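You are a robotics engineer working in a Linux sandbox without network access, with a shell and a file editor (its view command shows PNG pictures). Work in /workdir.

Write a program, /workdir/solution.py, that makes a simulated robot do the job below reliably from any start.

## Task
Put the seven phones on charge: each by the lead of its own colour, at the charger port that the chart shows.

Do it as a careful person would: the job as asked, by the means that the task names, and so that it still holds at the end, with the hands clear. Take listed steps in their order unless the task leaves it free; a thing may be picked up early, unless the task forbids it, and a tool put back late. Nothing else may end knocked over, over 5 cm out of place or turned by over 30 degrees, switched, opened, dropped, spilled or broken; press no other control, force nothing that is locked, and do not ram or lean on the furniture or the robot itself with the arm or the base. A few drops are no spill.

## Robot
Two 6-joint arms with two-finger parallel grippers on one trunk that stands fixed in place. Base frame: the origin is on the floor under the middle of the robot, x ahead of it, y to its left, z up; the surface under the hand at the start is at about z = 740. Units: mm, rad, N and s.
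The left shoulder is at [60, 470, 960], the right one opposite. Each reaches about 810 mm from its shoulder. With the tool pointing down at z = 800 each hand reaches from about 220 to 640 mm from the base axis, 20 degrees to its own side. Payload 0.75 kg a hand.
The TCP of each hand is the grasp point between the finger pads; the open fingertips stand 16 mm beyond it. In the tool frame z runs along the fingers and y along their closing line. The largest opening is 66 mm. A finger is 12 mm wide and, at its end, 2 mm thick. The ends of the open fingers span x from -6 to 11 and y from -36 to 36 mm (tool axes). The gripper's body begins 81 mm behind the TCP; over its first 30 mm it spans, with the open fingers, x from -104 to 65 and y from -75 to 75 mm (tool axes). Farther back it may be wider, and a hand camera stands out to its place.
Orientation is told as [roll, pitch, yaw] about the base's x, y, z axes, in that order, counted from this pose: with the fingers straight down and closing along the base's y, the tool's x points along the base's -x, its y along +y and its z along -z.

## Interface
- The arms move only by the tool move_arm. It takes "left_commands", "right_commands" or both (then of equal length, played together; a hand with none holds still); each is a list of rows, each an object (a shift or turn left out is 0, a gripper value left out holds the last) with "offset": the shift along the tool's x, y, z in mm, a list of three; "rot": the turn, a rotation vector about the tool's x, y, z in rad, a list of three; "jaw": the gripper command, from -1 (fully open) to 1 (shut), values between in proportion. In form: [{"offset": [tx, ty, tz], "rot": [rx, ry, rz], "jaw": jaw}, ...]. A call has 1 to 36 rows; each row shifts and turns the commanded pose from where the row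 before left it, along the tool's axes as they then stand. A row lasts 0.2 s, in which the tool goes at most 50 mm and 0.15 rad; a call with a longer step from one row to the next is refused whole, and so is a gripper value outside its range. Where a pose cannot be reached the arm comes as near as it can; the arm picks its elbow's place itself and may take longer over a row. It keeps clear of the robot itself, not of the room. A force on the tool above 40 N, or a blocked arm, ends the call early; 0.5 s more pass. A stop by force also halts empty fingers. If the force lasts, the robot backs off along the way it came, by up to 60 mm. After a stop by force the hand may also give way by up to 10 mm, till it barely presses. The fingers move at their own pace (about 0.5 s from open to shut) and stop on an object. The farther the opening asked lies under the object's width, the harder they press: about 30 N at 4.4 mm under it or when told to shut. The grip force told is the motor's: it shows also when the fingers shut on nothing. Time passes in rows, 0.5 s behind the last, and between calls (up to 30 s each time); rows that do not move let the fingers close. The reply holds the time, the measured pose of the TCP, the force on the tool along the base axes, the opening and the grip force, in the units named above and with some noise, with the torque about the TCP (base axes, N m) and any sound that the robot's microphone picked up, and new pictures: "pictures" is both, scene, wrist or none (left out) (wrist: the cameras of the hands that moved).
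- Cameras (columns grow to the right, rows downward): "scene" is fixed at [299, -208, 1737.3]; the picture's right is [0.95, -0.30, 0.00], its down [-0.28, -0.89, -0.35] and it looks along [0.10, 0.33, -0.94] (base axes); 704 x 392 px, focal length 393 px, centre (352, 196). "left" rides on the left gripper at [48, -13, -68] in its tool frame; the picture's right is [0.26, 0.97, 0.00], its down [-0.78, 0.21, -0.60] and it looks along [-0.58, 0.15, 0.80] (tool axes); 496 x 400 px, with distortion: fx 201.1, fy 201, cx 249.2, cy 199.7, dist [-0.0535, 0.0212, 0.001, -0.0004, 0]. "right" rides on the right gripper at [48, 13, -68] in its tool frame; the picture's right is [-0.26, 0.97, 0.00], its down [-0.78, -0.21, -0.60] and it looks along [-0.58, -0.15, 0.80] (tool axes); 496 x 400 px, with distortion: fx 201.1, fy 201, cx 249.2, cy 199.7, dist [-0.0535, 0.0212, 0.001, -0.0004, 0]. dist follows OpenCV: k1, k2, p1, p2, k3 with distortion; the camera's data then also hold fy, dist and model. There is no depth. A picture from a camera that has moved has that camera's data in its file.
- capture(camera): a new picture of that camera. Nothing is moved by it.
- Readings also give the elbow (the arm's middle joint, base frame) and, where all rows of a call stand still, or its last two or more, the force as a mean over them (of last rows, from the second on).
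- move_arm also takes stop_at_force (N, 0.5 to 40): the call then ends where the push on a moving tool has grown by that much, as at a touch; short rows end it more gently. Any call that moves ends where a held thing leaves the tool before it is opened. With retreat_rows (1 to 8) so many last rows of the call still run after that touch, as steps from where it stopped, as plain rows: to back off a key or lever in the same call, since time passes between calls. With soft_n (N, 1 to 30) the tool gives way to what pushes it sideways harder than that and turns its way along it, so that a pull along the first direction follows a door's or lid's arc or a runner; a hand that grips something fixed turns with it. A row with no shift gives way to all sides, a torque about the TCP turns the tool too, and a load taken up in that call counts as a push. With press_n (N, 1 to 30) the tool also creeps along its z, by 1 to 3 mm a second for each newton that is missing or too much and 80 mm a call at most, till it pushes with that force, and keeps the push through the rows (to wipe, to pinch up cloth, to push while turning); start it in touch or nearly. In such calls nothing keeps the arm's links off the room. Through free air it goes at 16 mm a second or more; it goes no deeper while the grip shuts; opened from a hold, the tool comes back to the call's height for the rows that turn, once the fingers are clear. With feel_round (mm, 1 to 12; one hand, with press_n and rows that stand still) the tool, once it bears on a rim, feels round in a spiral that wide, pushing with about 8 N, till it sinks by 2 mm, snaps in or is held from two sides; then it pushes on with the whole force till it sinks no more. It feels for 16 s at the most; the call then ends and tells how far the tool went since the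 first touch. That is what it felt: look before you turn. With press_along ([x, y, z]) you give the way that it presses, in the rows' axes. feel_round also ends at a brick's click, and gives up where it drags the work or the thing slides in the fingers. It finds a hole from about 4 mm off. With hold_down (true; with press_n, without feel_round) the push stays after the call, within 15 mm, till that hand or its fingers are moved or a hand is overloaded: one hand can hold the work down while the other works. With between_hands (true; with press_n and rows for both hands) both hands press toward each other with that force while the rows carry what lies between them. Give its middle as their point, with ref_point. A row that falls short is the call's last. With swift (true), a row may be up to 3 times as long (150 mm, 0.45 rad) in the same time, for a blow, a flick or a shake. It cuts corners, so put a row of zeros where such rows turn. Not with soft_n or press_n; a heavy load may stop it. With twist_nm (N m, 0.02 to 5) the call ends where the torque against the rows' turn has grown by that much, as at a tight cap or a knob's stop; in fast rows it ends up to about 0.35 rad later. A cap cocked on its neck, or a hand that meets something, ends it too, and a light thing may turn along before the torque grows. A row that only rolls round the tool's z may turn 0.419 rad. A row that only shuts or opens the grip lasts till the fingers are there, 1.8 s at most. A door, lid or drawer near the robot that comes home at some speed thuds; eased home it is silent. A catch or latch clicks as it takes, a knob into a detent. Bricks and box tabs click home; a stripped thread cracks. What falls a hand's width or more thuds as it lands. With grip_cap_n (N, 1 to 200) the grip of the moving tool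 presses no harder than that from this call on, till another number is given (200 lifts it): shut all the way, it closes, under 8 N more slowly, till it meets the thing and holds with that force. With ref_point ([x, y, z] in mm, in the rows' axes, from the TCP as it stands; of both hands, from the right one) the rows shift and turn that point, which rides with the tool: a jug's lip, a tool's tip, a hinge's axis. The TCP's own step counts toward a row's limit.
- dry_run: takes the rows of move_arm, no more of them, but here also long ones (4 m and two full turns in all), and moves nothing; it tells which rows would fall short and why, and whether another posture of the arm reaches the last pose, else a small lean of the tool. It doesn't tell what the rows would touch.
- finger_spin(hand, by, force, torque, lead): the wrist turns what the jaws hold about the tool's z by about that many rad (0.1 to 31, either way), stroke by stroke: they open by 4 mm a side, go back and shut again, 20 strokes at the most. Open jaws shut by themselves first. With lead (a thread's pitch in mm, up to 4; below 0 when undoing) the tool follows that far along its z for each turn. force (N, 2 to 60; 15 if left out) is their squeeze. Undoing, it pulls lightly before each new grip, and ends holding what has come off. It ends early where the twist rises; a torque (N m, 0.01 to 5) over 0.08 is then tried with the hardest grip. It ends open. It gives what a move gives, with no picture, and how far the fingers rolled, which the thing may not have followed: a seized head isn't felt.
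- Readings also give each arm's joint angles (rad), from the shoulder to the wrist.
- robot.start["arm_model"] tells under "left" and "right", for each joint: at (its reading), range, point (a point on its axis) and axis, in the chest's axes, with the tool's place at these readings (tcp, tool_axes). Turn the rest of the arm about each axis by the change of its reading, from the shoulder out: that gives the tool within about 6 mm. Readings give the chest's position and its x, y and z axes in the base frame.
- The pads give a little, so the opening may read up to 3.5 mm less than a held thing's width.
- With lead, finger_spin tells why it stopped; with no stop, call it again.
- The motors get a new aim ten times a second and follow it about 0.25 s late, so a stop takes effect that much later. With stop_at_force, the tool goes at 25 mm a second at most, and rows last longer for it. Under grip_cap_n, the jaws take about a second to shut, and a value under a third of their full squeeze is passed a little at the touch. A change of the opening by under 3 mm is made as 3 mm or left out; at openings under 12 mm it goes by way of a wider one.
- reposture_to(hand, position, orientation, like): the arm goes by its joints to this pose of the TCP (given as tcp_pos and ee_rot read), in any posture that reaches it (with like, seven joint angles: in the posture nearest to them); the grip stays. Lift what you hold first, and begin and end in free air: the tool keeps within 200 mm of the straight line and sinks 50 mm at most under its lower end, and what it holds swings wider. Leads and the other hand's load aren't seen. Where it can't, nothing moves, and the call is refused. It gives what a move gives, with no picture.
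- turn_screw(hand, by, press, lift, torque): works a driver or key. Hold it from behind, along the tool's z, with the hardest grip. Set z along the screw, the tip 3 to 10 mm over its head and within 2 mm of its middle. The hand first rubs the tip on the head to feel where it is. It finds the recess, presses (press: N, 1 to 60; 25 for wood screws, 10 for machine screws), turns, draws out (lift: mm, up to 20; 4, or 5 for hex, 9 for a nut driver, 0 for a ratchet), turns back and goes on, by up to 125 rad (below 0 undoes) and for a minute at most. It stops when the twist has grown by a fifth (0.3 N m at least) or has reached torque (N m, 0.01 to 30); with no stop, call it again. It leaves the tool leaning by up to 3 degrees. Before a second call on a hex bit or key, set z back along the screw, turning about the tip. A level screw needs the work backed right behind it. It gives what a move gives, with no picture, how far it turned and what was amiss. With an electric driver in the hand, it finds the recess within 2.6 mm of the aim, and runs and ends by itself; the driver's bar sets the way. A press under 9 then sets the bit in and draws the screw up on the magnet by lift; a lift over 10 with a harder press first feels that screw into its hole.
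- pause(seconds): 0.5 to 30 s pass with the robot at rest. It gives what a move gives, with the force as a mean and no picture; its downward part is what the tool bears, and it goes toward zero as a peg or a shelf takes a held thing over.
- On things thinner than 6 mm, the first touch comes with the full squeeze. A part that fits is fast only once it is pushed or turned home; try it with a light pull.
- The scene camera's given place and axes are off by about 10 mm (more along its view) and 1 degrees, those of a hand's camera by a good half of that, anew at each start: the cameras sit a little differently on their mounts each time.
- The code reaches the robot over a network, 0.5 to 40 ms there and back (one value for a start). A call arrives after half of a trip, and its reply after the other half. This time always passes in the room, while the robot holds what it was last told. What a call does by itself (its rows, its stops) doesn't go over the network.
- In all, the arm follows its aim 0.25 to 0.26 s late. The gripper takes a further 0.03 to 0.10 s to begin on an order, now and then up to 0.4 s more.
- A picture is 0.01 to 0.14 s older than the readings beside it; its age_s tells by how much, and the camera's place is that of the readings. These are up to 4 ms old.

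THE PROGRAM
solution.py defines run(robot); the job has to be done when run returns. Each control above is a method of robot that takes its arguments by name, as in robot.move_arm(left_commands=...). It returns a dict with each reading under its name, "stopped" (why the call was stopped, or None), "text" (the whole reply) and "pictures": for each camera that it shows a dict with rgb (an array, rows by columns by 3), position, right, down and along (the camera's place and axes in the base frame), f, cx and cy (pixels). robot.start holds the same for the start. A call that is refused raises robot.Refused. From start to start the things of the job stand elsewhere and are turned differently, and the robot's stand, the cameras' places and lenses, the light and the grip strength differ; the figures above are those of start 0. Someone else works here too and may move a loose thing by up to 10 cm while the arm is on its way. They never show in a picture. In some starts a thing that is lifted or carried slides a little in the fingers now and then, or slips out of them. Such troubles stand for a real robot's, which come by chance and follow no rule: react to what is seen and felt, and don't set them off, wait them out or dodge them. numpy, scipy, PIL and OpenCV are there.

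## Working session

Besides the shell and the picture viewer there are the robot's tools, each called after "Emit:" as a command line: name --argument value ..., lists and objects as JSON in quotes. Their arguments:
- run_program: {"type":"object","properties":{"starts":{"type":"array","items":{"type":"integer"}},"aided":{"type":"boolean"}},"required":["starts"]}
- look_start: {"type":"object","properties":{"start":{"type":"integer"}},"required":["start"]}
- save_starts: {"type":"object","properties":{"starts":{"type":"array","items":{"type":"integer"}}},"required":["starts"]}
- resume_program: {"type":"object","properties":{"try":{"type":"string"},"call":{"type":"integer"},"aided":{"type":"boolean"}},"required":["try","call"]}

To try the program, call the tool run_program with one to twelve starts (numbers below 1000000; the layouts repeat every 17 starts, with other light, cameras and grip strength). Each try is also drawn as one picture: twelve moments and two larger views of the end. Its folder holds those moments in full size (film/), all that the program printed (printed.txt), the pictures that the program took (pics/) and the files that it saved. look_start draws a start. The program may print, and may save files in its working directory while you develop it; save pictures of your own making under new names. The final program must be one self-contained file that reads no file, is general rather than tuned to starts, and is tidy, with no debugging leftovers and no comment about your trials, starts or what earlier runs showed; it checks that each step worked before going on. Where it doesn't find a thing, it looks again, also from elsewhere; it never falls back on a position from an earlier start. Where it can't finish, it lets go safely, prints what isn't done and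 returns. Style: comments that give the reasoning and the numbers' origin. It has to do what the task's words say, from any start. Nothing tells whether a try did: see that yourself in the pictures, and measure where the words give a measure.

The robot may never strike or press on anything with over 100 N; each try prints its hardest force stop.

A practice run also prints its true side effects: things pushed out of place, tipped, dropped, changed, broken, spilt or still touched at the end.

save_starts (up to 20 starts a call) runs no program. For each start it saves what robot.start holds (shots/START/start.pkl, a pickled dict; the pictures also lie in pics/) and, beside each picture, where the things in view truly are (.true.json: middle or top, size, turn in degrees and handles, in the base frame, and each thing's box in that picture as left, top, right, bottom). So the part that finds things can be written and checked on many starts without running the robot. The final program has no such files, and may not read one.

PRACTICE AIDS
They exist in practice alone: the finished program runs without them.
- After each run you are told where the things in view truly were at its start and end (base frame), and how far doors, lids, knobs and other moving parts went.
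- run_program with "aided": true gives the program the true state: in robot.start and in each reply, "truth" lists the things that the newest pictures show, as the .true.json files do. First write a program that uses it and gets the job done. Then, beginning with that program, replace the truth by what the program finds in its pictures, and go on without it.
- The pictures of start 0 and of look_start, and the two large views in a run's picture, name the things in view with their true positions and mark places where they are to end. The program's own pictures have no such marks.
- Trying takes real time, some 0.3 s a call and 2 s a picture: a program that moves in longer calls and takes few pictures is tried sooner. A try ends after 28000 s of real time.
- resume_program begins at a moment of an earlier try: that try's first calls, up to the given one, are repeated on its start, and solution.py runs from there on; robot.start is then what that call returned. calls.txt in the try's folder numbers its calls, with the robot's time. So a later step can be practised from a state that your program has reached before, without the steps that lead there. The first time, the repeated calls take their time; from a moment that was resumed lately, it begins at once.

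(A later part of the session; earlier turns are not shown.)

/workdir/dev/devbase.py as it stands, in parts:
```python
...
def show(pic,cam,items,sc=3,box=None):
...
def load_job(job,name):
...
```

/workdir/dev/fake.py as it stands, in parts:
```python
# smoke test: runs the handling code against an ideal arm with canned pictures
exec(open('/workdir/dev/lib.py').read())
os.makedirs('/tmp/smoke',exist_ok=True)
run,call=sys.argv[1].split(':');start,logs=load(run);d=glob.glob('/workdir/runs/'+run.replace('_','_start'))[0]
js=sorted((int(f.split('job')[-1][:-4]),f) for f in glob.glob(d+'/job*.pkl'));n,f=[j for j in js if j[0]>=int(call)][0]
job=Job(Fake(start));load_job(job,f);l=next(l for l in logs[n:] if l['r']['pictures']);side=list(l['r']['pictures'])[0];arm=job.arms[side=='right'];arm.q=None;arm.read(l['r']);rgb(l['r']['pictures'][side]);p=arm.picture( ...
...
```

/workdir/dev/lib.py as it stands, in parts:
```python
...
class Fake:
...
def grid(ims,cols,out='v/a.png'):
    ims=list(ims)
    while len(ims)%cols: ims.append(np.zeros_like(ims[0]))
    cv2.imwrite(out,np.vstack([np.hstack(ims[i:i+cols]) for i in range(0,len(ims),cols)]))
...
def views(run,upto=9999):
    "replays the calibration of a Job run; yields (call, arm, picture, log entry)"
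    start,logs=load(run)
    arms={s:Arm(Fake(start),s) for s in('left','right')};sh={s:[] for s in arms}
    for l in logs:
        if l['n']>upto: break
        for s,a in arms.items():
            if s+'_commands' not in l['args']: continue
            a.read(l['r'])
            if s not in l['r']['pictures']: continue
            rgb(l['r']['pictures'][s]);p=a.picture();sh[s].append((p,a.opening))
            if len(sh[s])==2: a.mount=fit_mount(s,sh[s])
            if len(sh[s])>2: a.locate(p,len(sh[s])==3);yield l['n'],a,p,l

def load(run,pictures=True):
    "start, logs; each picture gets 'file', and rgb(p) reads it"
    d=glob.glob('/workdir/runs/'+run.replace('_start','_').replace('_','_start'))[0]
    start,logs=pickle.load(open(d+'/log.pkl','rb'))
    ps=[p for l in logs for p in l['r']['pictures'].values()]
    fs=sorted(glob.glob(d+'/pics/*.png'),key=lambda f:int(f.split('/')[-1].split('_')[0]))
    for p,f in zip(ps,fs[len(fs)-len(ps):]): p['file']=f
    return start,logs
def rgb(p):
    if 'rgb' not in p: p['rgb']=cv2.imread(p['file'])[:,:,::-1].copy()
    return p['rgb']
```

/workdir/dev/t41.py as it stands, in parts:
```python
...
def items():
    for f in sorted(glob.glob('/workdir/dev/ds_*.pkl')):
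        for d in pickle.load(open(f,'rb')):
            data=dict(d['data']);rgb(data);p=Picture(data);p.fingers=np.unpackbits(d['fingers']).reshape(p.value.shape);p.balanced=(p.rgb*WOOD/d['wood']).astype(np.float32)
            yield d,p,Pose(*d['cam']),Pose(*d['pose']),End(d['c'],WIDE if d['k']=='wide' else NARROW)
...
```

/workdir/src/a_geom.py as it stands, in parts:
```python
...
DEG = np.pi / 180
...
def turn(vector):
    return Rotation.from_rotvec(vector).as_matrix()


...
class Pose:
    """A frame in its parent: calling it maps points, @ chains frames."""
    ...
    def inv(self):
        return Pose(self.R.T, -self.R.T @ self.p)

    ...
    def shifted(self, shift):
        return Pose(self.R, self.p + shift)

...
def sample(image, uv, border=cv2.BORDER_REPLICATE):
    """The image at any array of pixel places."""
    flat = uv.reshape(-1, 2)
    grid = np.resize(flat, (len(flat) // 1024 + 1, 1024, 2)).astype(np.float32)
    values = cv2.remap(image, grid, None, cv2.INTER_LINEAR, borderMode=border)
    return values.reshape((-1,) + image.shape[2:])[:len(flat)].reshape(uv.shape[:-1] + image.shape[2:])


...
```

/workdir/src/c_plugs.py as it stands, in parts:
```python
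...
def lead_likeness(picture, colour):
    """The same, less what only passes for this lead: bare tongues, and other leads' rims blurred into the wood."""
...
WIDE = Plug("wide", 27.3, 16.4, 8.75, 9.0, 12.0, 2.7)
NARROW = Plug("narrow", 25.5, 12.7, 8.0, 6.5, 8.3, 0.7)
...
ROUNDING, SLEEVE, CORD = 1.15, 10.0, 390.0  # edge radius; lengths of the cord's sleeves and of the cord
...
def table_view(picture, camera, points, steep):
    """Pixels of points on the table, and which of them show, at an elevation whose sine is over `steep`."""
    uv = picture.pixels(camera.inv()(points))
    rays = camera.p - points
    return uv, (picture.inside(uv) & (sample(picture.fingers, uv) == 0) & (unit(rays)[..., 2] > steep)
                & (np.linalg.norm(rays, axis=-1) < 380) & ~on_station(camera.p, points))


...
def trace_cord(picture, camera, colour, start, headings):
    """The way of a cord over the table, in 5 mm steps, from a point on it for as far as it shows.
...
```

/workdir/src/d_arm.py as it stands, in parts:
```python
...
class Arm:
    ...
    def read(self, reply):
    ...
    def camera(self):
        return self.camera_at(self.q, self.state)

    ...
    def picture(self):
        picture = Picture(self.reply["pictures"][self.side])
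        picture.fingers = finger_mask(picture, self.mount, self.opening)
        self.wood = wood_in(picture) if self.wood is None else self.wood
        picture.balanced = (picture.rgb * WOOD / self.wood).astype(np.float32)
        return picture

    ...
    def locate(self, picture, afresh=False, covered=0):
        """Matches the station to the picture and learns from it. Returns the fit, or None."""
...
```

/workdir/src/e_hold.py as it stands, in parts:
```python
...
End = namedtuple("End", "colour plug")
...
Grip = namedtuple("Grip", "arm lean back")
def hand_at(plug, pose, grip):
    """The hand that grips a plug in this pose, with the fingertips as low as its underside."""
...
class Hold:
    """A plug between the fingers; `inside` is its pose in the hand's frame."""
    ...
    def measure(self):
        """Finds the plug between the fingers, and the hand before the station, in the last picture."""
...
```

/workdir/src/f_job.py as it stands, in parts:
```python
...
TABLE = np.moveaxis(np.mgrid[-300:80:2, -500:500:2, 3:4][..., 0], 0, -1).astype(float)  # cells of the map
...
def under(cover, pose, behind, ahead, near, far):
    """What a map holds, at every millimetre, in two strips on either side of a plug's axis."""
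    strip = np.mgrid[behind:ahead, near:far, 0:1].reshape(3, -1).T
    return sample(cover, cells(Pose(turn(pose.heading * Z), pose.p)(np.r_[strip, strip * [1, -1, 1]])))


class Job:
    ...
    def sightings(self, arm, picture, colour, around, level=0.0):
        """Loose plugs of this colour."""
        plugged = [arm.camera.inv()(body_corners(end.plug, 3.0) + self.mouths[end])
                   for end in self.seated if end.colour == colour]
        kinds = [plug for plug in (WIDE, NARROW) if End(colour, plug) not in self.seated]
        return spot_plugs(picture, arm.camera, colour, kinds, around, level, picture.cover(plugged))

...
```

```bash
cd /workdir && cat > dev/t48.py <<'E'
# in-hand measure on recorded pictures, from the nominal grip
exec(open('/workdir/dev/lib.py').read())
ims=[]
def snap(pic,cam,plug,pose): im=show(pic,cam,[(plug,pose)],3,100);cv2.putText(im,a,(3,14),0,.5,(255,255,255),1);ims.append(im)
for a in sys.argv[1:]:
    run,n,col,kind,lean,back=a.split(':');n=int(n)
    start,logs=load(run);d=glob.glob('runs/'+run.replace('_','_start'))[0]
    js=sorted((int(f.split('job')[-1][:-4]),f) for f in glob.glob(d+'/job*.pkl'))
    job=Job(Fake(start));load_job(job,[f for k,f in js if k<=n][-1]);r=logs[n-1]['r'];side=list(r['pictures'])[0];arm=job.arms[side=='right'];arm.q=None;arm.read(r);rgb(r['pictures'][side])
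    e=End(col,WIDE if kind=='w' else NARROW);g=Grip(arm,int(lean)*DEG,int(back));h=Hold(e,g,hand_at(e.plug,Pose(p=[-50,0,4]),g).shifted(Z).inv()@Pose(p=[-50,0,4]))
    arm.locate=lambda *a,**k:None
    try: h.measure()
    except Trouble as t: print(t)
grid(ims,6)
E
python3 dev/t48.py 024_1:{74,75,100,116,134,149}:purple:n:40:21 024_4:{970,971,987}:purple:n:40:15 024_12:{742,743}:orange:n:30:15 024_5:186:blue:n:40:15 | grep -v locate
cat > dev/t49.py <<'E'
exec(open('/workdir/dev/lib.py').read())
for a in sys.argv[1:]:
    run,n,col,kind=a.split(':');n=int(n)
    start,logs=load(run);d=glob.glob('runs/'+run.replace('_','_start'))[0]
    js=sorted((int(f.split('job')[-1][:-4]),f) for f in glob.glob(d+'/job*.pkl'))
    job=Job(Fake(start));load_job(job,[f for k,f in js if k<=n][-1]);r=logs[n-1]['r'];side=list(r['pictures'])[0];arm=job.arms[side=='right'];arm.q=None;arm.read(r);rgb(r['pictures'][side]);p=arm.picture();arm.locate(p)
    uv, shown = table_view(p, arm.camera, TABLE, steep=0.6)
    for colour, cover in job.leads.items(): cover[shown] = sample(lead_likeness(p, colour), uv[shown]) > 0
    e=End(col,WIDE if kind=='w' else NARROW)
    s=[o for o in job.sightings(arm,p,col,arm.camera.p*[1,1,0]+[60,0,0]) if o.plug is e.plug][0].pose
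    way=trace_cord(p,arm.camera,col,s(-(e.plug.length+SLEEVE)*X),s.heading+np.arange(160,201,10)*DEG)[:30]
    print(a,np.array([under(job.leads[col],Pose(turn(np.arctan2(*(way[k+2]-way[k-2])[1::-1])*Z),way[k]),-10,10,.5,7).mean() for k in range(2,len(way)-2,2)]))
E
python3 dev/t49.py 024_15:373:green:n 024_4:341:purple:w 024_5:830:blue:w 024_5:558:yellow:w 024_16:162:white:n
```

```text
  measure 0.58 22 [ 0.19 -0.17  2.62 -0.   -9.86  0.31] 11.80
the plug cannot be made out between the fingers
  measure 0.87 34 [ 0.16  0.05  0.54 -0.22 -2.07  0.41] 11.80
  measure 0.65 26 [ -0.37  -0.09   5.36  -0.24 -15.47   1.07] 11.80
  measure 0.85 33 [-2.7  -0.09  1.78  0.24 -1.7  -0.56] 11.80
  measure 0.94 33 [ 3.71 -0.05 -1.16 -0.01 14.85  0.05] 11.80
  measure 0.66 25 [-0.88  0.15  0.26 -0.08  3.26 -0.73] 11.80
  measure 0.83 34 [-2.86 -0.15  0.1   0.17 -0.53 -0.35] 12.00
  measure 0.93 38 [-1.26 -0.04  0.4  -0.08 -2.38  0.5 ] 11.80
  measure 0.95 39 [-1.55 -0.14  0.09  0.16 -1.35  0.29] 11.80
  measure 0.75 33 [-2.21  0.57  2.78 -0.19 -8.26  1.03] 11.80
  measure 0.95 41 [ 0.47 -0.26 -0.48  0.01 -1.65 -0.16] 11.80
  measure 0.77 37 [-6.69 -0.41 -0.49 -0.3   0.    0.53] 11.70
024_15:373:green:n [0.4  0.41 0.36 0.46 0.48 0.4  0.43 0.33 0.13 0.03 0.14 0.27 0.3 ]
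024_4:341:purple:w [0.25 0.23 0.21 0.22 0.23 0.25 0.25 0.26 0.25 0.2  0.15 0.2  0.27]
024_5:830:blue:w [0.19 0.22 0.23 0.22 0.23 0.24 0.23 0.23 0.24 0.22 0.3  0.34 0.22]
024_5:558:yellow:w [0.39 0.39 0.36 0.33 0.31 0.31 0.31 0.3  0.29 0.29 0.29 0.29 0.3 ]
024_16:162:white:n [0.23 0.28 0.35 0.53 0.41 0.33 0.32 0.3  0.31 0.31 0.3  0.29 0.28]
```

View /workdir/v/a.png

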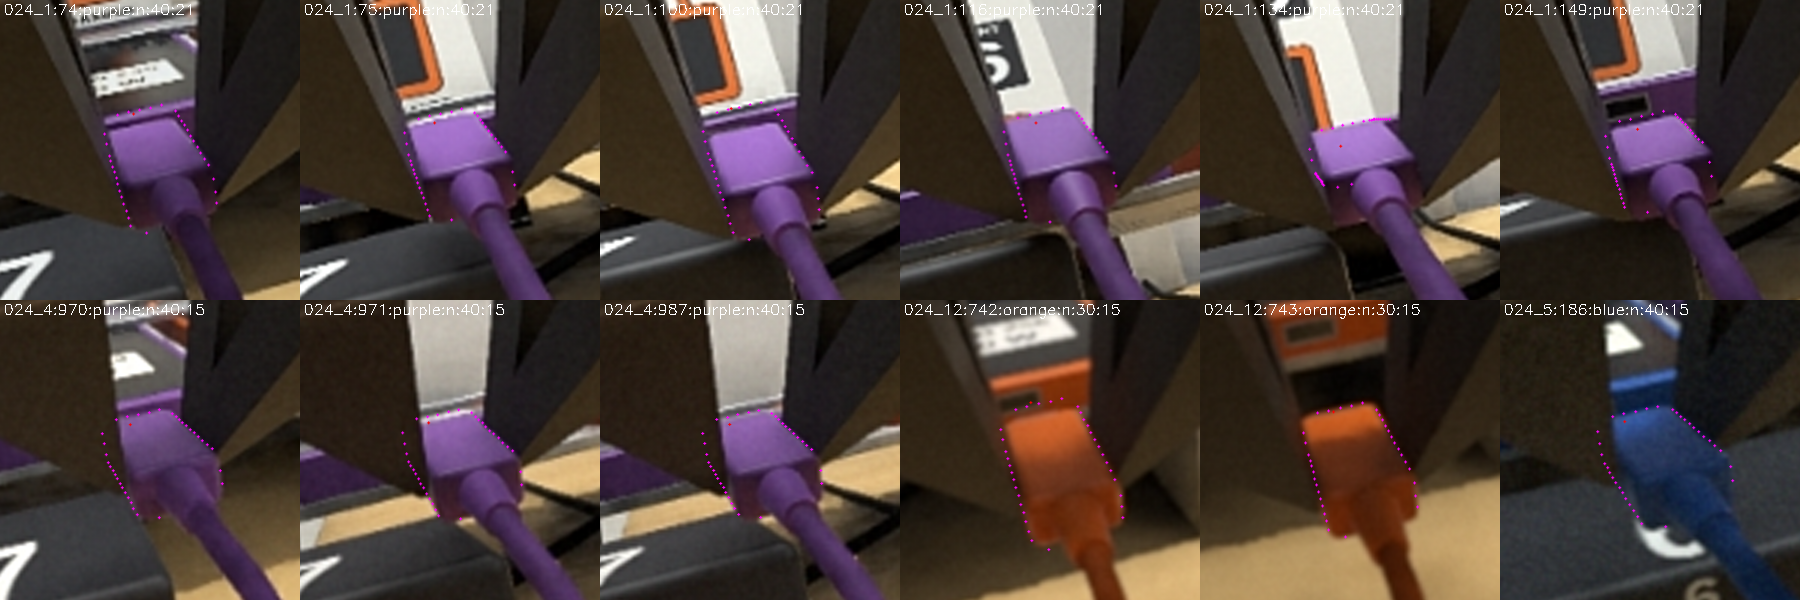

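```bash
cd /workdir && ls && wc -l src/*.py && cat dev/mk.sh dev/final.sh && cat src/e_hold.py
```

```text
dev
old
pics
runs
shots
solution.py
src
start0
v
   208 src/a_geom.py
   165 src/b_station.py
    52 src/c_hand.py
   242 src/c_plugs.py
    49 src/c_tags.py
   285 src/d_arm.py
   185 src/e_hold.py
   704 src/f_job.py
    22 src/g_run.py
  1912 total
#!/bin/bash
# dev build: dev/mk.sh 'RESUME="..."' 'OVERVIEW=True'
cd /workdir; cat src/[a-y]_*.py dev/devbase.py > solution.py; for l in "$@"; do echo "$l" >> solution.py; done; python -c "import ast;ast.parse(open('solution.py').read())"
#!/bin/bash
cd /workdir; cat src/[a-y]_*.py | grep -v '#dev$' | sed 's/#final //' > solution.py; python -c "import ast;ast.parse(open('solution.py').read())"


# ---------------------------------------------------------------- one plug in one hand

FINGERTIP = np.array([[-0.4, 0, 16], [9.3, 0, 16]])  # its front and rear corner, tool frame
CARRY_Z = 78.0  # just clear of the phones: the higher a plug goes, the more it tugs at other leads
ROAM_Z = 85.0  # for empty fingertips: over the phones and the cords that hang from them
GAP = 5.5  # from finger to plug before the grip: twice the hand's error, yet little room for a cord

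End = namedtuple("End", "colour plug")
# The fingers lean forward by `lean` and meet the lead `back` mm behind the plug's shoulder.
Grip = namedtuple("Grip", "arm lean back")


def hand_at(plug, pose, grip):
    """The hand that grips a plug in this pose, with the fingertips as low as its underside."""
    hand = aim([0, 0, 0], grip.lean, pose.heading)
    tips, spot = hand(FINGERTIP), pose(-grip.back * X)
    under = pose(-min(grip.back, plug.length) * X)[2] - plug.height / 2
    # Heights from one picture are up to 3 mm off, so a plug that seems so near a top lies on it.
    top = CHARGER_TOP if spot[0] > 0 and under > CHARGER_TOP - 5 else 0
    return hand.shifted(np.r_[spot[:2] - tips.mean(0)[:2], max(under - 3, top) - tips[:, 2].min()])


def hand_points(opening):
    """Points on the outside of the fingers, the camera and the gripper's body (tool frame)."""
    up = np.arange(0, 84, 4.0)[:, None]
    finger = np.vstack([[x, opening / 2 + 2.1, 16] + up * [slope, 0.44, -1]
                        for x, slope in ((-0.4, -0.37), (4.5, -0.08), (9.3, 0.2))])
    return np.vstack([finger, finger * [1, -1, 1], np.mgrid[35:66:10, -36:37:12, -56:-55].reshape(3, -1).T,
                      np.mgrid[-104:66:13, -75:76:15, -81:-80].reshape(3, -1).T])


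def clearance(points, columns):
    """How far the points stay from upright columns, each given as its x range, y range and top."""
    x, y, z = points.T[..., None]
    near, far, right, left, top = np.transpose(columns)
    return np.max([near - x, x - far, right - y, y - left, z - top], 0).min()


class Hold:
    """A plug between the fingers; `inside` is its pose in the hand's frame."""

    def __init__(self, end, grip, inside):
        self.end, self.grip, self.inside = end, grip, inside
        self.arm, self.plug = grip.arm, end.plug
        self.snaps = np.inf  # how many had been heard when this plug came to its mouth

    @property
    def home(self):
        """A plug snaps audibly as it latches; neither its depth nor the force tells that as surely."""
        return self.arm.snaps > self.snaps

    @property
    def lie(self):
        """How the plug lies between the fingers, by their opening; None if that fits no side of it."""
        # The pads give by about half a millimetre. Corner to corner a plug is 1.5 mm wider than flat;
        # a cord caught beside it adds more than two, and the other kind of plug differs by four.
        width = self.arm.opening + 0.6
        if -1.3 < width - self.plug.width < 2:
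            return "flat" if width < self.plug.width + 0.7 else "on edge"
        return "on its side" if abs(width + 0.5 - self.plug.height) < 1 else None

    @property
    def askew(self):
        return self.plug is not BARE and self.lie in ("on edge", "on its side")

    @property
    def tip(self):
        return (self.arm.hand @ self.inside)(self.plug.tongue * X)

    def hand_for(self, tip):
        """The hand pose that holds the plug level and straight with its tip at this point."""
        return Pose(p=tip - self.plug.tongue * X) @ self.inside.inv()

    def check(self):
        if self.lie not in ("flat", "on edge"):
            raise Trouble(f"the fingers are {self.arm.opening} mm apart, which is not the plug's width")

    def lift(self, columns, height=CARRY_Z):
        """Draws the plug back from whatever is over it, and raises it."""
        pose, half = self.arm.hand @ self.inside, self.plug.width / 2
        body = pose(np.mgrid[-self.plug.length:self.plug.tongue:8j, -half:half:3j, 0:1].reshape(3, -1).T)
        back = next((b for b in range(0, 60, 5) if clearance(body - b * X, columns) > 3), 60)
        if back:
            self.arm.nudge(-back * X + Z)
        self.arm.nudge(max(height - pose.p[2], 0) * Z, pace=15)

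    def lay_down(self, pose, height, roll):
        hand = hand_at(self.plug, pose, self.grip)
        self.arm.travel(hand.shifted(height * Z))
        if roll:
            rolled = pose @ Pose(turn(roll * X)) @ pose.inv() @ hand
            rolled = rolled.shifted((5 - rolled(hand_points(self.plug.width + 2 * GAP))[:, 2].min()) * Z)
            hand = rolled if self.arm.ease(rolled) > 0 else hand
        self.arm.go(hand.shifted(10 * Z))
        self.arm.nudge((hand.p[2] + 2 - self.arm.hand.p[2]) * Z)

    def measure(self):
        """Finds the plug between the fingers, and the hand before the station, in the last picture."""
        arm = self.arm
        self.check()
        picture = arm.picture()
        near = finger_mask(picture, arm.mount, arm.opening, [np.sign(arm.mount.p[1])])
        # The fingers leave it free only to slide and pivot in their own plane, unless a twisted cord
        # had rolled it and they have caught it corner to corner, which is 25 degrees off flat.
        rolls, play = ((-25, 0, 25), 7) if self.askew else ((0,), 1)
        prior = spread(3, 0.3, 3, play * DEG, 5 * DEG, play * DEG)
        fit = fit_plug(picture, arm.mount, *self.end, self.inside, prior, hidden=near)
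        if fit.share < (0.95 if self.askew else 0.75):
            slips = [self.inside @ Pose(turn(np.array([roll, pitch, 0]) * DEG), (shift - self.grip.back) * X)
                     @ Pose(p=self.grip.back * X) for roll in rolls for pitch in (-15, 0, 15) for shift in (-4, 4)]
            fit = max([fit] + [fit_plug(picture, arm.mount, *self.end, slip, prior, 8, near) for slip in slips],
                      key=lambda f: f.share - overspill(picture, arm.mount, *self.end, f.pose))
        note('  measure', fit.share, len(fit.seated), (self.inside.inv() @ fit.pose).minus(Pose()) * SC, arm.opening)  #dev
        snap(picture, arm.mount, self.plug, fit.pose)  #dev
        if fit.share < 0.6:
            raise Trouble("the plug cannot be made out between the fingers")
        self.inside = fit.pose
        if self.inside.inv()(FINGERTIP)[:, 0].max() > -2:
            raise Trouble("the fingers are too far forward for the plug to go home")
        c = arm.hand  #dev
        fit = arm.locate(picture, covered=picture.cover([(arm.mount.inv() @ self.inside)(body_corners(self.plug, 1))]))
        note('  locate', fit and (fit.share, len(fit.seated), arm.hand.minus(c) * SC))  #dev

    def line_up(self, mouth):
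        """Brings the tip up to the mouth, until it touches or is 3 mm in."""
        arm = self.arm
        arm.go(self.hand_for(mouth - 19 * X), pace=10, look=True)
        self.measure()
        # While all joints keep turning one way their friction stays the same, so small
        # corrections are followed; once one reverses, the hand sticks for millimetres.
        for gap in (14, 10, 7, 5, 3.5, 2.5):
            arm.nudge((mouth - gap * X - self.tip) * [1, 0.6, 0.6])
            note('  gap', gap, self.tip - mouth, arm.force)  #dev
        # The force reading is mostly friction, so the touch shows as the hand falling behind.
        lag = 0.0
        while lag < 2.0 and self.tip[0] < mouth[0] + 3:
            before = self.tip[0]
            arm.nudge(X + (mouth - self.tip) * [0, 0.6, 0.6])
            lag = max(0.0, lag + 1 - (self.tip[0] - before))
            note('  feel', lag, self.tip - mouth, arm.force)  #dev

    def push(self, mouth, jab):
        """Pushes straight in, ever harder, until the plug latches or is seen to miss; then relaxes."""
        arm, touch, free, tongue = self.arm, self.tip, self.arm.command, self.plug.tongue
        force, aside, missed = 0.0, np.zeros(3), False
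        while force < 38 and not (self.home or missed):
            # Friction can bring the reading to the robot's 40 N stop before the push is enough.
            # That stop acts a quarter second late, so one larger step still takes effect.
            force += 2 if np.linalg.norm(arm.force) < 33 else jab
            # Pivoting between the pads, the plug would buckle sideways unless the hand is held to its line.
            aside = 0.8 * aside + 0.6 * (touch - self.tip) * [0, 1, 1]
            pushing = free.shifted(arm.in_base(aside + (self.tip - touch) * X))
            try:
                arm.finish(arm.rows_to(pushing.moved(arm.give(self.inside(tongue * X), force * X)), 20, 1))
            except Trouble:
                missed = True
            note('  push', force, self.tip - mouth, arm.force, self.home, missed)  #dev
            depth = self.tip[0] - mouth[0]
            missed |= abs(self.tip - touch)[1:].max() > 3 or depth > tongue + 4.5 or force >= 18 and depth < 0.5
        arm.finish(arm.rows_to(free.shifted(arm.in_base((self.tip - touch - 2) * X)), 10))
        note('  relaxed', self.tip - mouth, arm.force, self.home)  #dev

    def insert(self, mouth, detour):
        """detour: how far aside to come down, because a cord hangs over the mouth."""
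        arm = self.arm
        # Coming down close to the station keeps the cords of other leads behind the plug.
        arm.travel(self.hand_for((mouth - 38 * X + detour * Y) * [1, 1, 0] + CARRY_Z * Z))
        if detour:
            arm.go(self.hand_for(mouth - 30 * X + detour * Y + 5 * Z))
        # From any higher, a narrow plug would show against its phone's rim, which has the same colour.
        above = 0 if self.plug is NARROW else 5 if detour else 12
        arm.go(self.hand_for(mouth - 33 * X + above * Z), look=True)
        self.snaps = arm.snaps
        # The mouth's chamfer catches about a millimetre, so that is the step of the search.
        for k, aside in enumerate((0 * Z, Z, -Z, 2 * Z, 1.2 * Y, -1.2 * Y, -2 * Z)):
            self.measure()
            self.line_up(mouth + aside)
            self.push(mouth + aside, min(8 + 4 * k, 16))
            if self.home:
                return
            note('  MISSED')  #dev
            arm.nudge((mouth[0] - 33 - self.tip[0]) * X, look=True)
        raise Trouble("the plug does not go in")
```

```bash
cd /workdir && cat src/f_job.py | head -400
```

```text
# ---------------------------------------------------------------- the job

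# With more lean than 40 degrees the hand's camera would come within 15 mm of the table.
LEANS = np.arange(-10, 41, 5) * DEG
BACKS = (15, 12, 18, 21)  # where to grip a plug's body, in mm behind the shoulder
# Seen from 230 mm above, these spots cover all the table in front of the station.
SURVEY = [np.array([x, y, 0.0]) for x, y in ((-50, 330), (-180, 330), (-180, 110), (-50, 110),
                                             (-50, -110), (-180, -110), (-180, -330), (-50, -330))]
TABLE = np.moveaxis(np.mgrid[-300:80:2, -500:500:2, 3:4][..., 0], 0, -1).astype(float)  # cells of the map
COMPASS = np.stack([np.cos(np.arange(24) * 15 * DEG), np.sin(np.arange(24) * 15 * DEG), np.zeros(24)], -1)


def cells(points):
    return (points[..., 1::-1] - TABLE[0, 0, 1::-1]) / 2


def ends_of(colour):
    return [End(colour, WIDE), End(colour, NARROW)]


def middle_of(end, pose):
    return pose(-end.plug.length / 2 * X)


def under(cover, pose, behind, ahead, near, far):
    """What a map holds, at every millimetre, in two strips on either side of a plug's axis."""
    strip = np.mgrid[behind:ahead, near:far, 0:1].reshape(3, -1).T
    return sample(cover, cells(Pose(turn(pose.heading * Z), pose.p)(np.r_[strip, strip * [1, -1, 1]])))


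class Job:
    def __init__(self, robot):
        self.arms = [Arm(robot, "left"), Arm(robot, "right")]
        self.parked = set()
        self.hold = None
        self.chart, self.phones = [], []  # votes
        self.mouths = {}  # end: the mouth that it belongs in
        self.seen = {}  # end: its pose when it was last seen
        self.doubted = []  # (end, place) where a closer look did not bear a sighting out
        self.seated = set()  # ends heard to latch
        self.redone = Counter()  # end: how often it was judged to have left its latch
        self.unlatched = set()  # ends that came out, but may still stick in their mouths
        self.drags = Counter()  # end: how often it was dragged since it was last lifted
        self.lost = set()  # ends that cannot be seen, or not be taken where they lie
        self.current = None  # the lead whose turn it is
        # A map of each lead: 1 where it lies, 0 where it does not, 0.1 where nothing was seen.
        self.leads = {colour: np.full(TABLE.shape[:2], 0.1, np.float32) for colour in COLOURS}
        self.chance = np.random.default_rng(0)

    # ---- taking turns

    def park(self, arm):
        if arm not in self.parked:
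            arm.swing(arm.chain.posture(aim([300, 450 * arm.sign, 1000], 0)))
            self.parked.add(arm)

    def use(self, arm):
        """Both hands work over the same strip of table, so the idle one waits beside its shoulder."""
        self.park(self.arms[arm.side == "left"])
        self.parked.discard(arm)
        return arm

    # ---- getting to know the hands and the station

    def find_mount(self, arm):
        """The black fingers show best against bare table, wide open and half shut."""
        x, y = (400, 400) if arm.side == "left" else (370, -150)
        for dx, dy, dz in ((0, 0, 0), (-30, -60, 20), (0, 50, 40), (-50, 0, 60)):
            arm.swing(arm.chain.posture(aim([x + dx, y + dy, 850 + dz], -20 * DEG)), opening=66, look=True)
            shots = [(arm.picture(), arm.opening)]
            arm.grip(34, look=True)
            mount = fit_mount(arm.side, shots + [(arm.picture(), arm.opening)])
            note('mount', arm.side, mount and mount.minus(nominal_mount(arm.side)) * SC)  #dev
            if mount:
                arm.mount = mount
                return
        raise Trouble(f"the {arm.side} camera does not make out its fingers")

    def find_station(self, arm):
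        y = 150 if arm.side == "left" else 0
        for x, dy, z, lean in ((420, 0, 910, 42), (400, 50, 890, 35), (400, -30, 930, 30), (370, 90, 900, 42)):
            arm.swing(arm.chain.posture(aim([x, y + dy * arm.sign, z], lean * DEG)), opening=66, look=True)
            picture = arm.picture()
            if arm.locate(picture, afresh=True):
                return self.read_labels(arm, picture)
            note('NO LOCK', arm.side)  #dev
        raise Trouble(f"the {arm.side} camera does not find the charger")

    def read_labels(self, arm, picture):
        self.chart += chart_votes(picture, arm.camera)
        self.phones += phone_votes(picture, arm.camera)

    def look_at_station(self, arm, hand):
        if arm.ease(hand) > 0:
            self.use(arm).travel(hand, opening=66, look=True)
            picture = arm.picture()
            c = arm.hand  #dev
            if fit := arm.locate(picture):
                self.read_labels(arm, picture)
            note('  cal', fit and (fit.share, len(fit.seated), arm.hand.minus(c) * SC))  #dev

    def calibrate(self, arm):
        """The joints read degrees wrong; views of the station from several postures tell by how much."""
        self.find_mount(self.use(arm))
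        self.find_station(arm)
        y = 75 if arm.side == "left" else -130
        for x, dy, z, lean, heading in ((-60, 0, 140, 35, 0), (-30, 50, 115, 20, 0), (-80, 80, 100, 15, -20),
                                        (-80, -40, 90, 35, 15), (-70, 0, 70, 35, 0)):
            self.look_at_station(arm, aim([x, y + dy * arm.sign, z], lean * DEG, heading * arm.sign * DEG))
        arm.rise()
        note(arm.state * np.r_[1, 1, 1, [57.3] * 7, SC, SC])  #dev

    def read_chart(self):
        """Gives each plug its mouth, looking again from further places while anything is in doubt."""
        for y in (0, 120, -120, 220, -220, 60, -60, 170, -170):
            ports, slots = settle(self.chart), settle(self.phones)
            note('chart', ports, slots, len(self.chart), len(self.phones))  #dev
            if ports and slots:
                for colour in COLOURS:
                    self.mouths[End(colour, WIDE)] = port_place(ports[colour])
                    self.mouths[End(colour, NARROW)] = socket_place(slots[colour])
                return
            self.look_at_station(self.arms[y < -50], aim([-50, y, 140], 25 * DEG))
        raise Trouble("the chart or the phones' colours cannot be read")

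    # ---- finding plugs

    def overlook(self, spot, height):
        """A picture from above this spot, by the hand that gets there with least ado."""
        def view(arm, slant):
            # With the fingers 8 degrees back from the line of sight, they hide nothing near the spot.
            hand = aim([0, 0, 0], (slant - 8) * DEG)
            hand = hand.shifted(spot + height * (turn(-slant * DEG * Y) @ Z) - hand(arm.mount.p))
            hand = hand.shifted(max(ROAM_Z - hand(FINGERTIP)[:, 2].min(), 0) * Z)
            return min(arm.ease(hand), 8) - 3 * (arm in self.parked) - slant / 8, arm, hand

        _, arm, hand = max((view(arm, slant) for arm in self.arms for slant in (0, 10, 20, 30, 40)), key=lambda v: v[0])
        self.use(arm).travel(hand, opening=66, look=True)
        picture = arm.picture()
        arm.locate(picture)
        uv, shown = table_view(picture, arm.camera, TABLE, steep=0.6)
        for colour, cover in self.leads.items():
            cover[shown] = sample(lead_likeness(picture, colour), uv[shown]) > 0
        return arm, picture

    def sightings(self, arm, picture, colour, around, level=0.0):
        """Loose plugs of this colour."""
        plugged = [arm.camera.inv()(body_corners(end.plug, 3.0) + self.mouths[end])
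                   for end in self.seated if end.colour == colour]
        kinds = [plug for plug in (WIDE, NARROW) if End(colour, plug) not in self.seated]
        return spot_plugs(picture, arm.camera, colour, kinds, around, level, picture.cover(plugged))

    def survey(self):
        """Maps the leads and finds the loose plugs."""
        best = {}
        for spot in SURVEY:
            arm, picture = self.overlook(spot, 230)
            mosaic(arm, picture, spot is SURVEY[0], spot is SURVEY[-1])  #dev
            for colour in filter(self.loose, COLOURS):
                for one in self.sightings(arm, picture, colour, spot):
                    end = End(colour, one.plug)
                    if one.score > best.get(end, 0):
                        best[end], self.seen[end] = one.score, one.pose
        for end in sorted(self.mouths.keys() - self.seen.keys() - self.lost):
            self.attempt(self.find, end)
        for end in best: note('  seen', end.colour, end.plug.name, best[end], self.seen[end].p, self.seen[end].heading / DEG)  #dev

    def sitting(self, end):
        """How far the plug stands out of its mouth, and its pose if that can be made out."""
        mouth, prior, out = self.mouths[end], spread(3, 1, 0.7, 2 * DEG, 3 * DEG, 4 * DEG), np.inf
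        # Home, just out, or hanging by its tip; from above a droop hardly shows, so that has to fit much better.
        guesses = [Pose(p=mouth - 0.5 * X), Pose(p=mouth - 5 * X), Pose(turn(-20 * DEG * Y), mouth - 5 * X)]
        for aside in (0, 35, -35):
            arm, picture = self.overlook((mouth - 20 * X + aside * Y) * [1, 1, 0], mouth[2] + 120)
            fits = [fit_plug(picture, arm.camera, *end, guess, prior) for guess in guesses]
            fit = fits[np.argmax([one.share - handicap for one, handicap in zip(fits, (0, 0.07, 0.25))])]
            snap(picture, arm.camera, end.plug, fit.pose)  #dev
            note('  sitting', end.colour, end.plug.name, fit.share, fit.pose.minus(Pose(p=mouth)) * SC, tru(arm.reply, f'{end.plug.name} {end.colour} plug'))  #dev
            if fit.share > 0.6 and shows(picture, arm.camera, *end, fit.pose):
                return mouth[0] - fit.pose.p[0], fit.pose
            if shows(picture, arm.camera, *end, Pose(p=mouth)):
                out = 2.5  # halfway between latched and not
        return out, None

    def unseat(self, end):
        note('UNSEAT', end.colour, end.plug.name)  #dev
        self.seated.remove(end)
        self.unlatched.add(end)
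        self.redone[end] += 1

    def audit(self):
        """Finds out which plugs it was that were heard to pop out."""
        missing = max(len(self.seated) - sum(arm.snaps - arm.pops for arm in self.arms), 0)
        hand = min(self.arms, key=lambda arm: arm in self.parked).hand.p
        outs = {}
        # Latched, a body stands 0.6 mm off the face, else at least 4 mm; a slanting view may add 2 mm.
        for end in sorted(self.seated, key=lambda end: (end.colour != self.current, abs(self.mouths[end] - hand)[1])):
            if sum(out > 3.2 for out in outs.values()) < missing:
                outs[end] = self.sitting(end)[0] - 0.7 * self.redone[end]
        for end in sorted(outs, key=outs.get, reverse=True)[:missing]:
            self.unseat(end)

    def review(self):
        """A last look at every mouth: a plug that is levered out by its cord makes no sound."""
        for end in sorted(self.seated, key=lambda end: self.mouths[end][1]):
            out, pose = self.sitting(end)
            # The play in a socket is good for 7 degrees; a plug that is turned farther gets one fresh start.
            if out > 3.9 or pose and abs(pose.heading) > 11 * DEG and not self.redone[end]:
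                self.unseat(end)

    def find(self, end):
        """Looks where the plug last was, then before its lead's port, then all over the table."""
        port = self.mouths[End(end.colour, WIDE)]
        last = middle_of(end, self.seen.get(end, Pose(p=port - 70 * X))) * [1, 1, 0]
        spots = [(last, 170), ((port - 70 * X) * [1, 1, 0], 200)]
        spots += [(spot, 230) for spot in sorted(SURVEY, key=lambda spot: np.linalg.norm(spot - last))]
        best, found = -np.inf, None
        for spot, height in spots:
            # No two looks are quite alike, so that one unlucky sheen or overlap does not come back.
            arm, picture = self.overlook(spot + np.r_[self.chance.uniform(-15, 15, 2), 0], height)
            sightings = self.sightings(arm, picture, end.colour, spot)
            for one in sightings or self.sightings(arm, picture, end.colour, spot, CHARGER_TOP):
                doubts = sum(who == end and np.linalg.norm(place - one.middle) < 15 for who, place in self.doubted)
                score = one.score - 0.15 * doubts - 0.3 * (one.plug is not end.plug)
                note('  find', spot, one.plug.name, one.score, score, one.pose.p, one.pose.heading / DEG)  #dev
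                snap(picture, arm.camera, one.plug, one.pose)  #dev
                if score > best:
                    best, found = score, one.pose
            if best > 0.72:
                break
        if found is None:
            self.lost.add(end)
            raise Trouble("the plug is not to be seen")
        self.lost.discard(end)
        self.seen[end] = found
        # Only a view from straight above tells which cords lie over the plug and which beside it.
        if np.linalg.norm((middle_of(end, found) - spot)[:2]) > 35:
            self.overlook(middle_of(end, found) * [1, 1, 0], 170)
        return found

    def follow_cord(self, end, pose):
        """The cord's way from this plug on or, with no pose, from where the cord last shows."""
        def traced_from(plug, pose):
            return trace_cord(picture, arm.camera, end.colour, pose(-(plug.length + SLEEVE) * X),
                              pose.heading + np.arange(160, 201, 10) * DEG)

        if pose:
            arm, picture = self.overlook(np.maximum(pose(-110 * X) * [1, 1, 0], [-190, -400, 0]), 200)
            way = traced_from(end.plug, pose)[:30]
            traced(picture, arm.camera, way)  #dev
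            self.overlook(middle_of(end, pose) * [1, 1, 0], 170)
            return way
        lying = TABLE[self.leads[end.colour] > 0.5]
        if not len(lying):
            raise Trouble("its cord is not to be seen")
        arm, picture = self.overlook(np.r_[self.chance.uniform(-170, -130), np.median(lying[:, 1]), 0], 240)
        other, = set(ends_of(end.colour)) - {end}
        way = traced_from(other.plug, self.seen[other]) if other in self.seen else []
        if len(way) < 25:
            way = max((trace_cord(picture, arm.camera, end.colour, start, np.arange(0, 360, 10) * DEG)
                       for start in self.chance.choice(lying, 5)), key=len)
        traced(picture, arm.camera, way)  #dev
        if len(way) < 12:
            raise Trouble("its cord cannot be followed")
        # A grip in the half next to the lost end leaves slack toward the other one.
        return way[:len(way) // 2:-1]

    # ---- choosing how to take them

    @property
    def columns(self):
        """What stands firm: charger, rack, and the seated plugs with their sleeves."""
        columns = [(0, CHARGER_DEPTH, -CHARGER_HALF, CHARGER_HALF, CHARGER_TOP),
                   (RACK_X, 220, -RACK_HALF, RACK_HALF, PHONE_TOP)]
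        for end in self.seated:
            (x, y, z), plug = self.mouths[end], end.plug
            columns.append((x - plug.length - SLEEVE, x, y - plug.width / 2, y + plug.width / 2, z + plug.height / 2))
        return columns

    def foreign(self, end, pose=None, way=()):
        """A map of all but this plug and its cord's way: 1 for leads that are plugged in, 0.5 for the others."""
        own = np.zeros(TABLE.shape[:2], np.uint8)
        if len(way):
            cv2.polylines(own, [cells(way).round().astype(np.int32)], False, 1, 5)
        if pose:
            x, y, _ = np.moveaxis(Pose(turn(pose.heading * Z), pose.p).inv()(TABLE), -1, 0)
            behind = -x - end.plug.length
            # Colour bleeds by 3 mm, and behind its sleeve the cord may already curve.
            half = np.where(behind < 4, end.plug.width / 2 + 3.5, 4.5 + 0.3 * np.maximum(behind - SLEEVE, 0))
            own |= (x < end.plug.tongue + 3) & (behind < (SLEEVE + 2 if len(way) else 35)) & (abs(y) < half)
        maps = {**self.leads, end.colour: self.leads[end.colour] * (1 - own)}
        if (wide := End(end.colour, WIDE)) in self.seated:
            # Right over a plug of its own colour, the cord from the port does not show.
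            maps[end.colour][(abs(TABLE[..., 1] - self.mouths[wide][1]) < 2.1) & (TABLE[..., 0] > -56)] = 1
        return np.max([cover * (1 if len(self.loose(colour)) < 2 else 0.5) for colour, cover in maps.items()], 0)

    def hemmed(self, end, pose):
        """Whether lifting the plug would take along a cord that lies on it or comes between the fingers."""
        foreign, plug = self.foreign(end, pose), end.plug
        between = (under(foreign, pose, -38, 0, 0.5, plug.width / 2 + GAP + 1) > 0.6).sum()
        on_top = (under(foreign, pose, 2 - plug.length, -2, 0.5, plug.width / 2 - 2) > 0.3).sum()
        note('  hemmed', between, on_top)  #dev
        return max(between, on_top) > 16  # square mm: a piece of cord as long as it is thick

    def grips(self, plug, pose, foreign):
        """(ease, drawback, grip) for each way to take a plug or a spot of cord without striking anything firm."""
        points, columns = np.r_[hand_points(plug.width + 2 * GAP), hand_points(plug.width - 4)], self.columns
        # Only upright fingers reach a cord on the table with their whole edge.
        backs, liked, span = ((0,), 0, 18) if plug is BARE else (BACKS, 30, 7)
        for back in backs:
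            # A cord in the strips where the fingers come down would be pinched too.
            crowded = under(foreign, pose, -back - span, span - back, plug.width / 2 + 2, plug.width / 2 + GAP + 4).mean()
            for arm in self.arms:
                for lean in LEANS:
                    grip = Grip(arm, lean, back)
                    hand = hand_at(plug, pose, grip)
                    if clearance(hand(points) + 3 * Z, columns) > 2 and (ease := arm.ease(hand)) > 0:
                        drawback = 9 * span * crowded + abs(back - backs[0]) / 4 + abs(lean / DEG - liked) / 10
                        yield ease, drawback + self.chance.uniform(0, 0.3), grip

    def ease_at_mouth(self, end, grip):
        """Under 15 degrees of lean the fingers' front edges would meet the charger before the plug is home."""
        mouth = Pose(p=self.mouths[end])
        return grip.arm.ease(hand_at(end.plug, mouth, grip)) if grip.lean > 14 * DEG else -np.inf

    def direct_grip(self, end, pose):
        """The best grip that takes the plug all the way into its mouth, or None."""
        options = [(min(ease, self.ease_at_mouth(end, grip), 14), drawback, grip)
                   for ease, drawback, grip in self.grips(end.plug, pose, self.foreign(end, pose))]
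        best = max((option for option in options if option[0] > 0), key=lambda o: o[0] - o[1], default=None)
        note('  grip', best and (best[0], best[1], best[2].arm.side, best[2].lean / DEG, best[2].back))  #dev
        return best and best[2]

    def free_place(self, end, grip, near):
        """A bare place, not far off, where this grip can lay the plug and one grip can take it home."""
        onward = [other for other in (Grip(arm, lean, 15) for lean in LEANS[::-1] for arm in self.arms)
                  if self.ease_at_mouth(end, other) > 0]
        # Any farther back, most of the cord would hang over the table's edge.
        places = np.mgrid[-180:-49:10, -320:321:10, 0:1].reshape(3, -1).T + end.plug.height / 2 * Z
        middles = places - end.plug.length / 2 * X
        crowded = sample(cv2.blur(self.foreign(end, self.seen[end]), (23, 29)), cells(middles - 5 * X))
        way = np.linalg.norm((places - near)[:, :2], axis=1)
        snared = self.snared(end, middles)
        costs = 25 * crowded + 4 * snared + way / 90 + 10 * (way < 30)
        for other in set(self.loose(end.colour)) & self.seen.keys() - {end}:
            # Laid across its own lead's other leg, a plug twists the cord and is rolled over by it.
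            apart = (places[:, 1] - self.seen[other].p[1]) * np.sign(near[1] - self.seen[other].p[1])
            costs += 3 * np.clip((30 - apart) / 20, 0, 1)
        least, best = np.inf, None
        for cost, place in sorted(zip(costs, places), key=lambda option: option[0]):
            if cost < least and grip.arm.ease(hand_at(end.plug, Pose(p=place), grip)) > 2:
                # Once it is let go, the cord's spring may swing the plug by as much as 45 degrees.
                for heading in (-45, 45, -20, 20, 0):
                    swung = Pose(turn(heading * DEG * Z), place)
                    if cost < least and not any(g.arm.ease(hand_at(end.plug, swung, g)) > 3 for g in onward):
                        cost += 2 if end.colour == self.current else 0.3
                if cost < least:
                    least, best = cost, Pose(p=place)
        note('  place', best and best.p, least, costs.min())  #dev
        return best

    # ---- handling them

    def pick(self, end, pose, grip):
        plug, arm = end.plug, self.use(grip.arm)
        hand = hand_at(plug, pose, grip)
        arm.travel(hand.shifted(ROAM_Z * Z), opening=plug.width + 2 * GAP)
        for height, reach in ((50, 10), (16, 5)):
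            arm.go(hand.shifted(height * Z), look=True)
            picture = arm.picture()
            arm.locate(picture)
            fit = fit_plug(picture, arm.camera, *end, pose, spread(4, 4, 2, 5 * DEG, 5 * DEG, 6 * DEG), reach)
            note('  aim', fit.share, len(fit.seated), fit.pose.minus(pose) * SC, fit.pose.p)  #dev
            snap(picture, arm.camera, plug, fit.pose)  #dev
            if not shows(picture, arm.camera, *end, fit.pose) or np.linalg.norm(fit.pose.p - pose.p) > 15:
                self.doubted.append((end, middle_of(end, pose)))
                raise Trouble("the plug is not where it was seen")
            if fit.share > 0.45:
                self.seen[end] = pose = fit.pose
                hand = hand_at(plug, pose, grip)
        # A finger that lands on a neighbour may yet fit in closer to the plug.
        left, right = under(self.foreign(end, pose), pose, -grip.back - 7, 7 - grip.back,
                            plug.width / 2 + 3, plug.width / 2 + GAP + 4).reshape(2, -1).sum(1)
        for aside in (0, 3, 4.5):
            beside = hand.shifted(np.copysign(aside, right - left) * hand.R[:, 1])
            if aside:
                note('  SIDESTEP', aside, left, right)  #dev
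                arm.go(beside.shifted(18 * Z))
            if arm.descend(beside):
                break
        self.shut(end, pose, grip)
        if not self.hold.lie:
            self.doubted += 2 * [(end, middle_of(end, pose))]
            self.let_go()
            raise Trouble("the fingers shut on something else than the plug alone")

    def shut(self, end, pose, grip):
        arm, hand = grip.arm, hand_at(end.plug, pose, grip)
```

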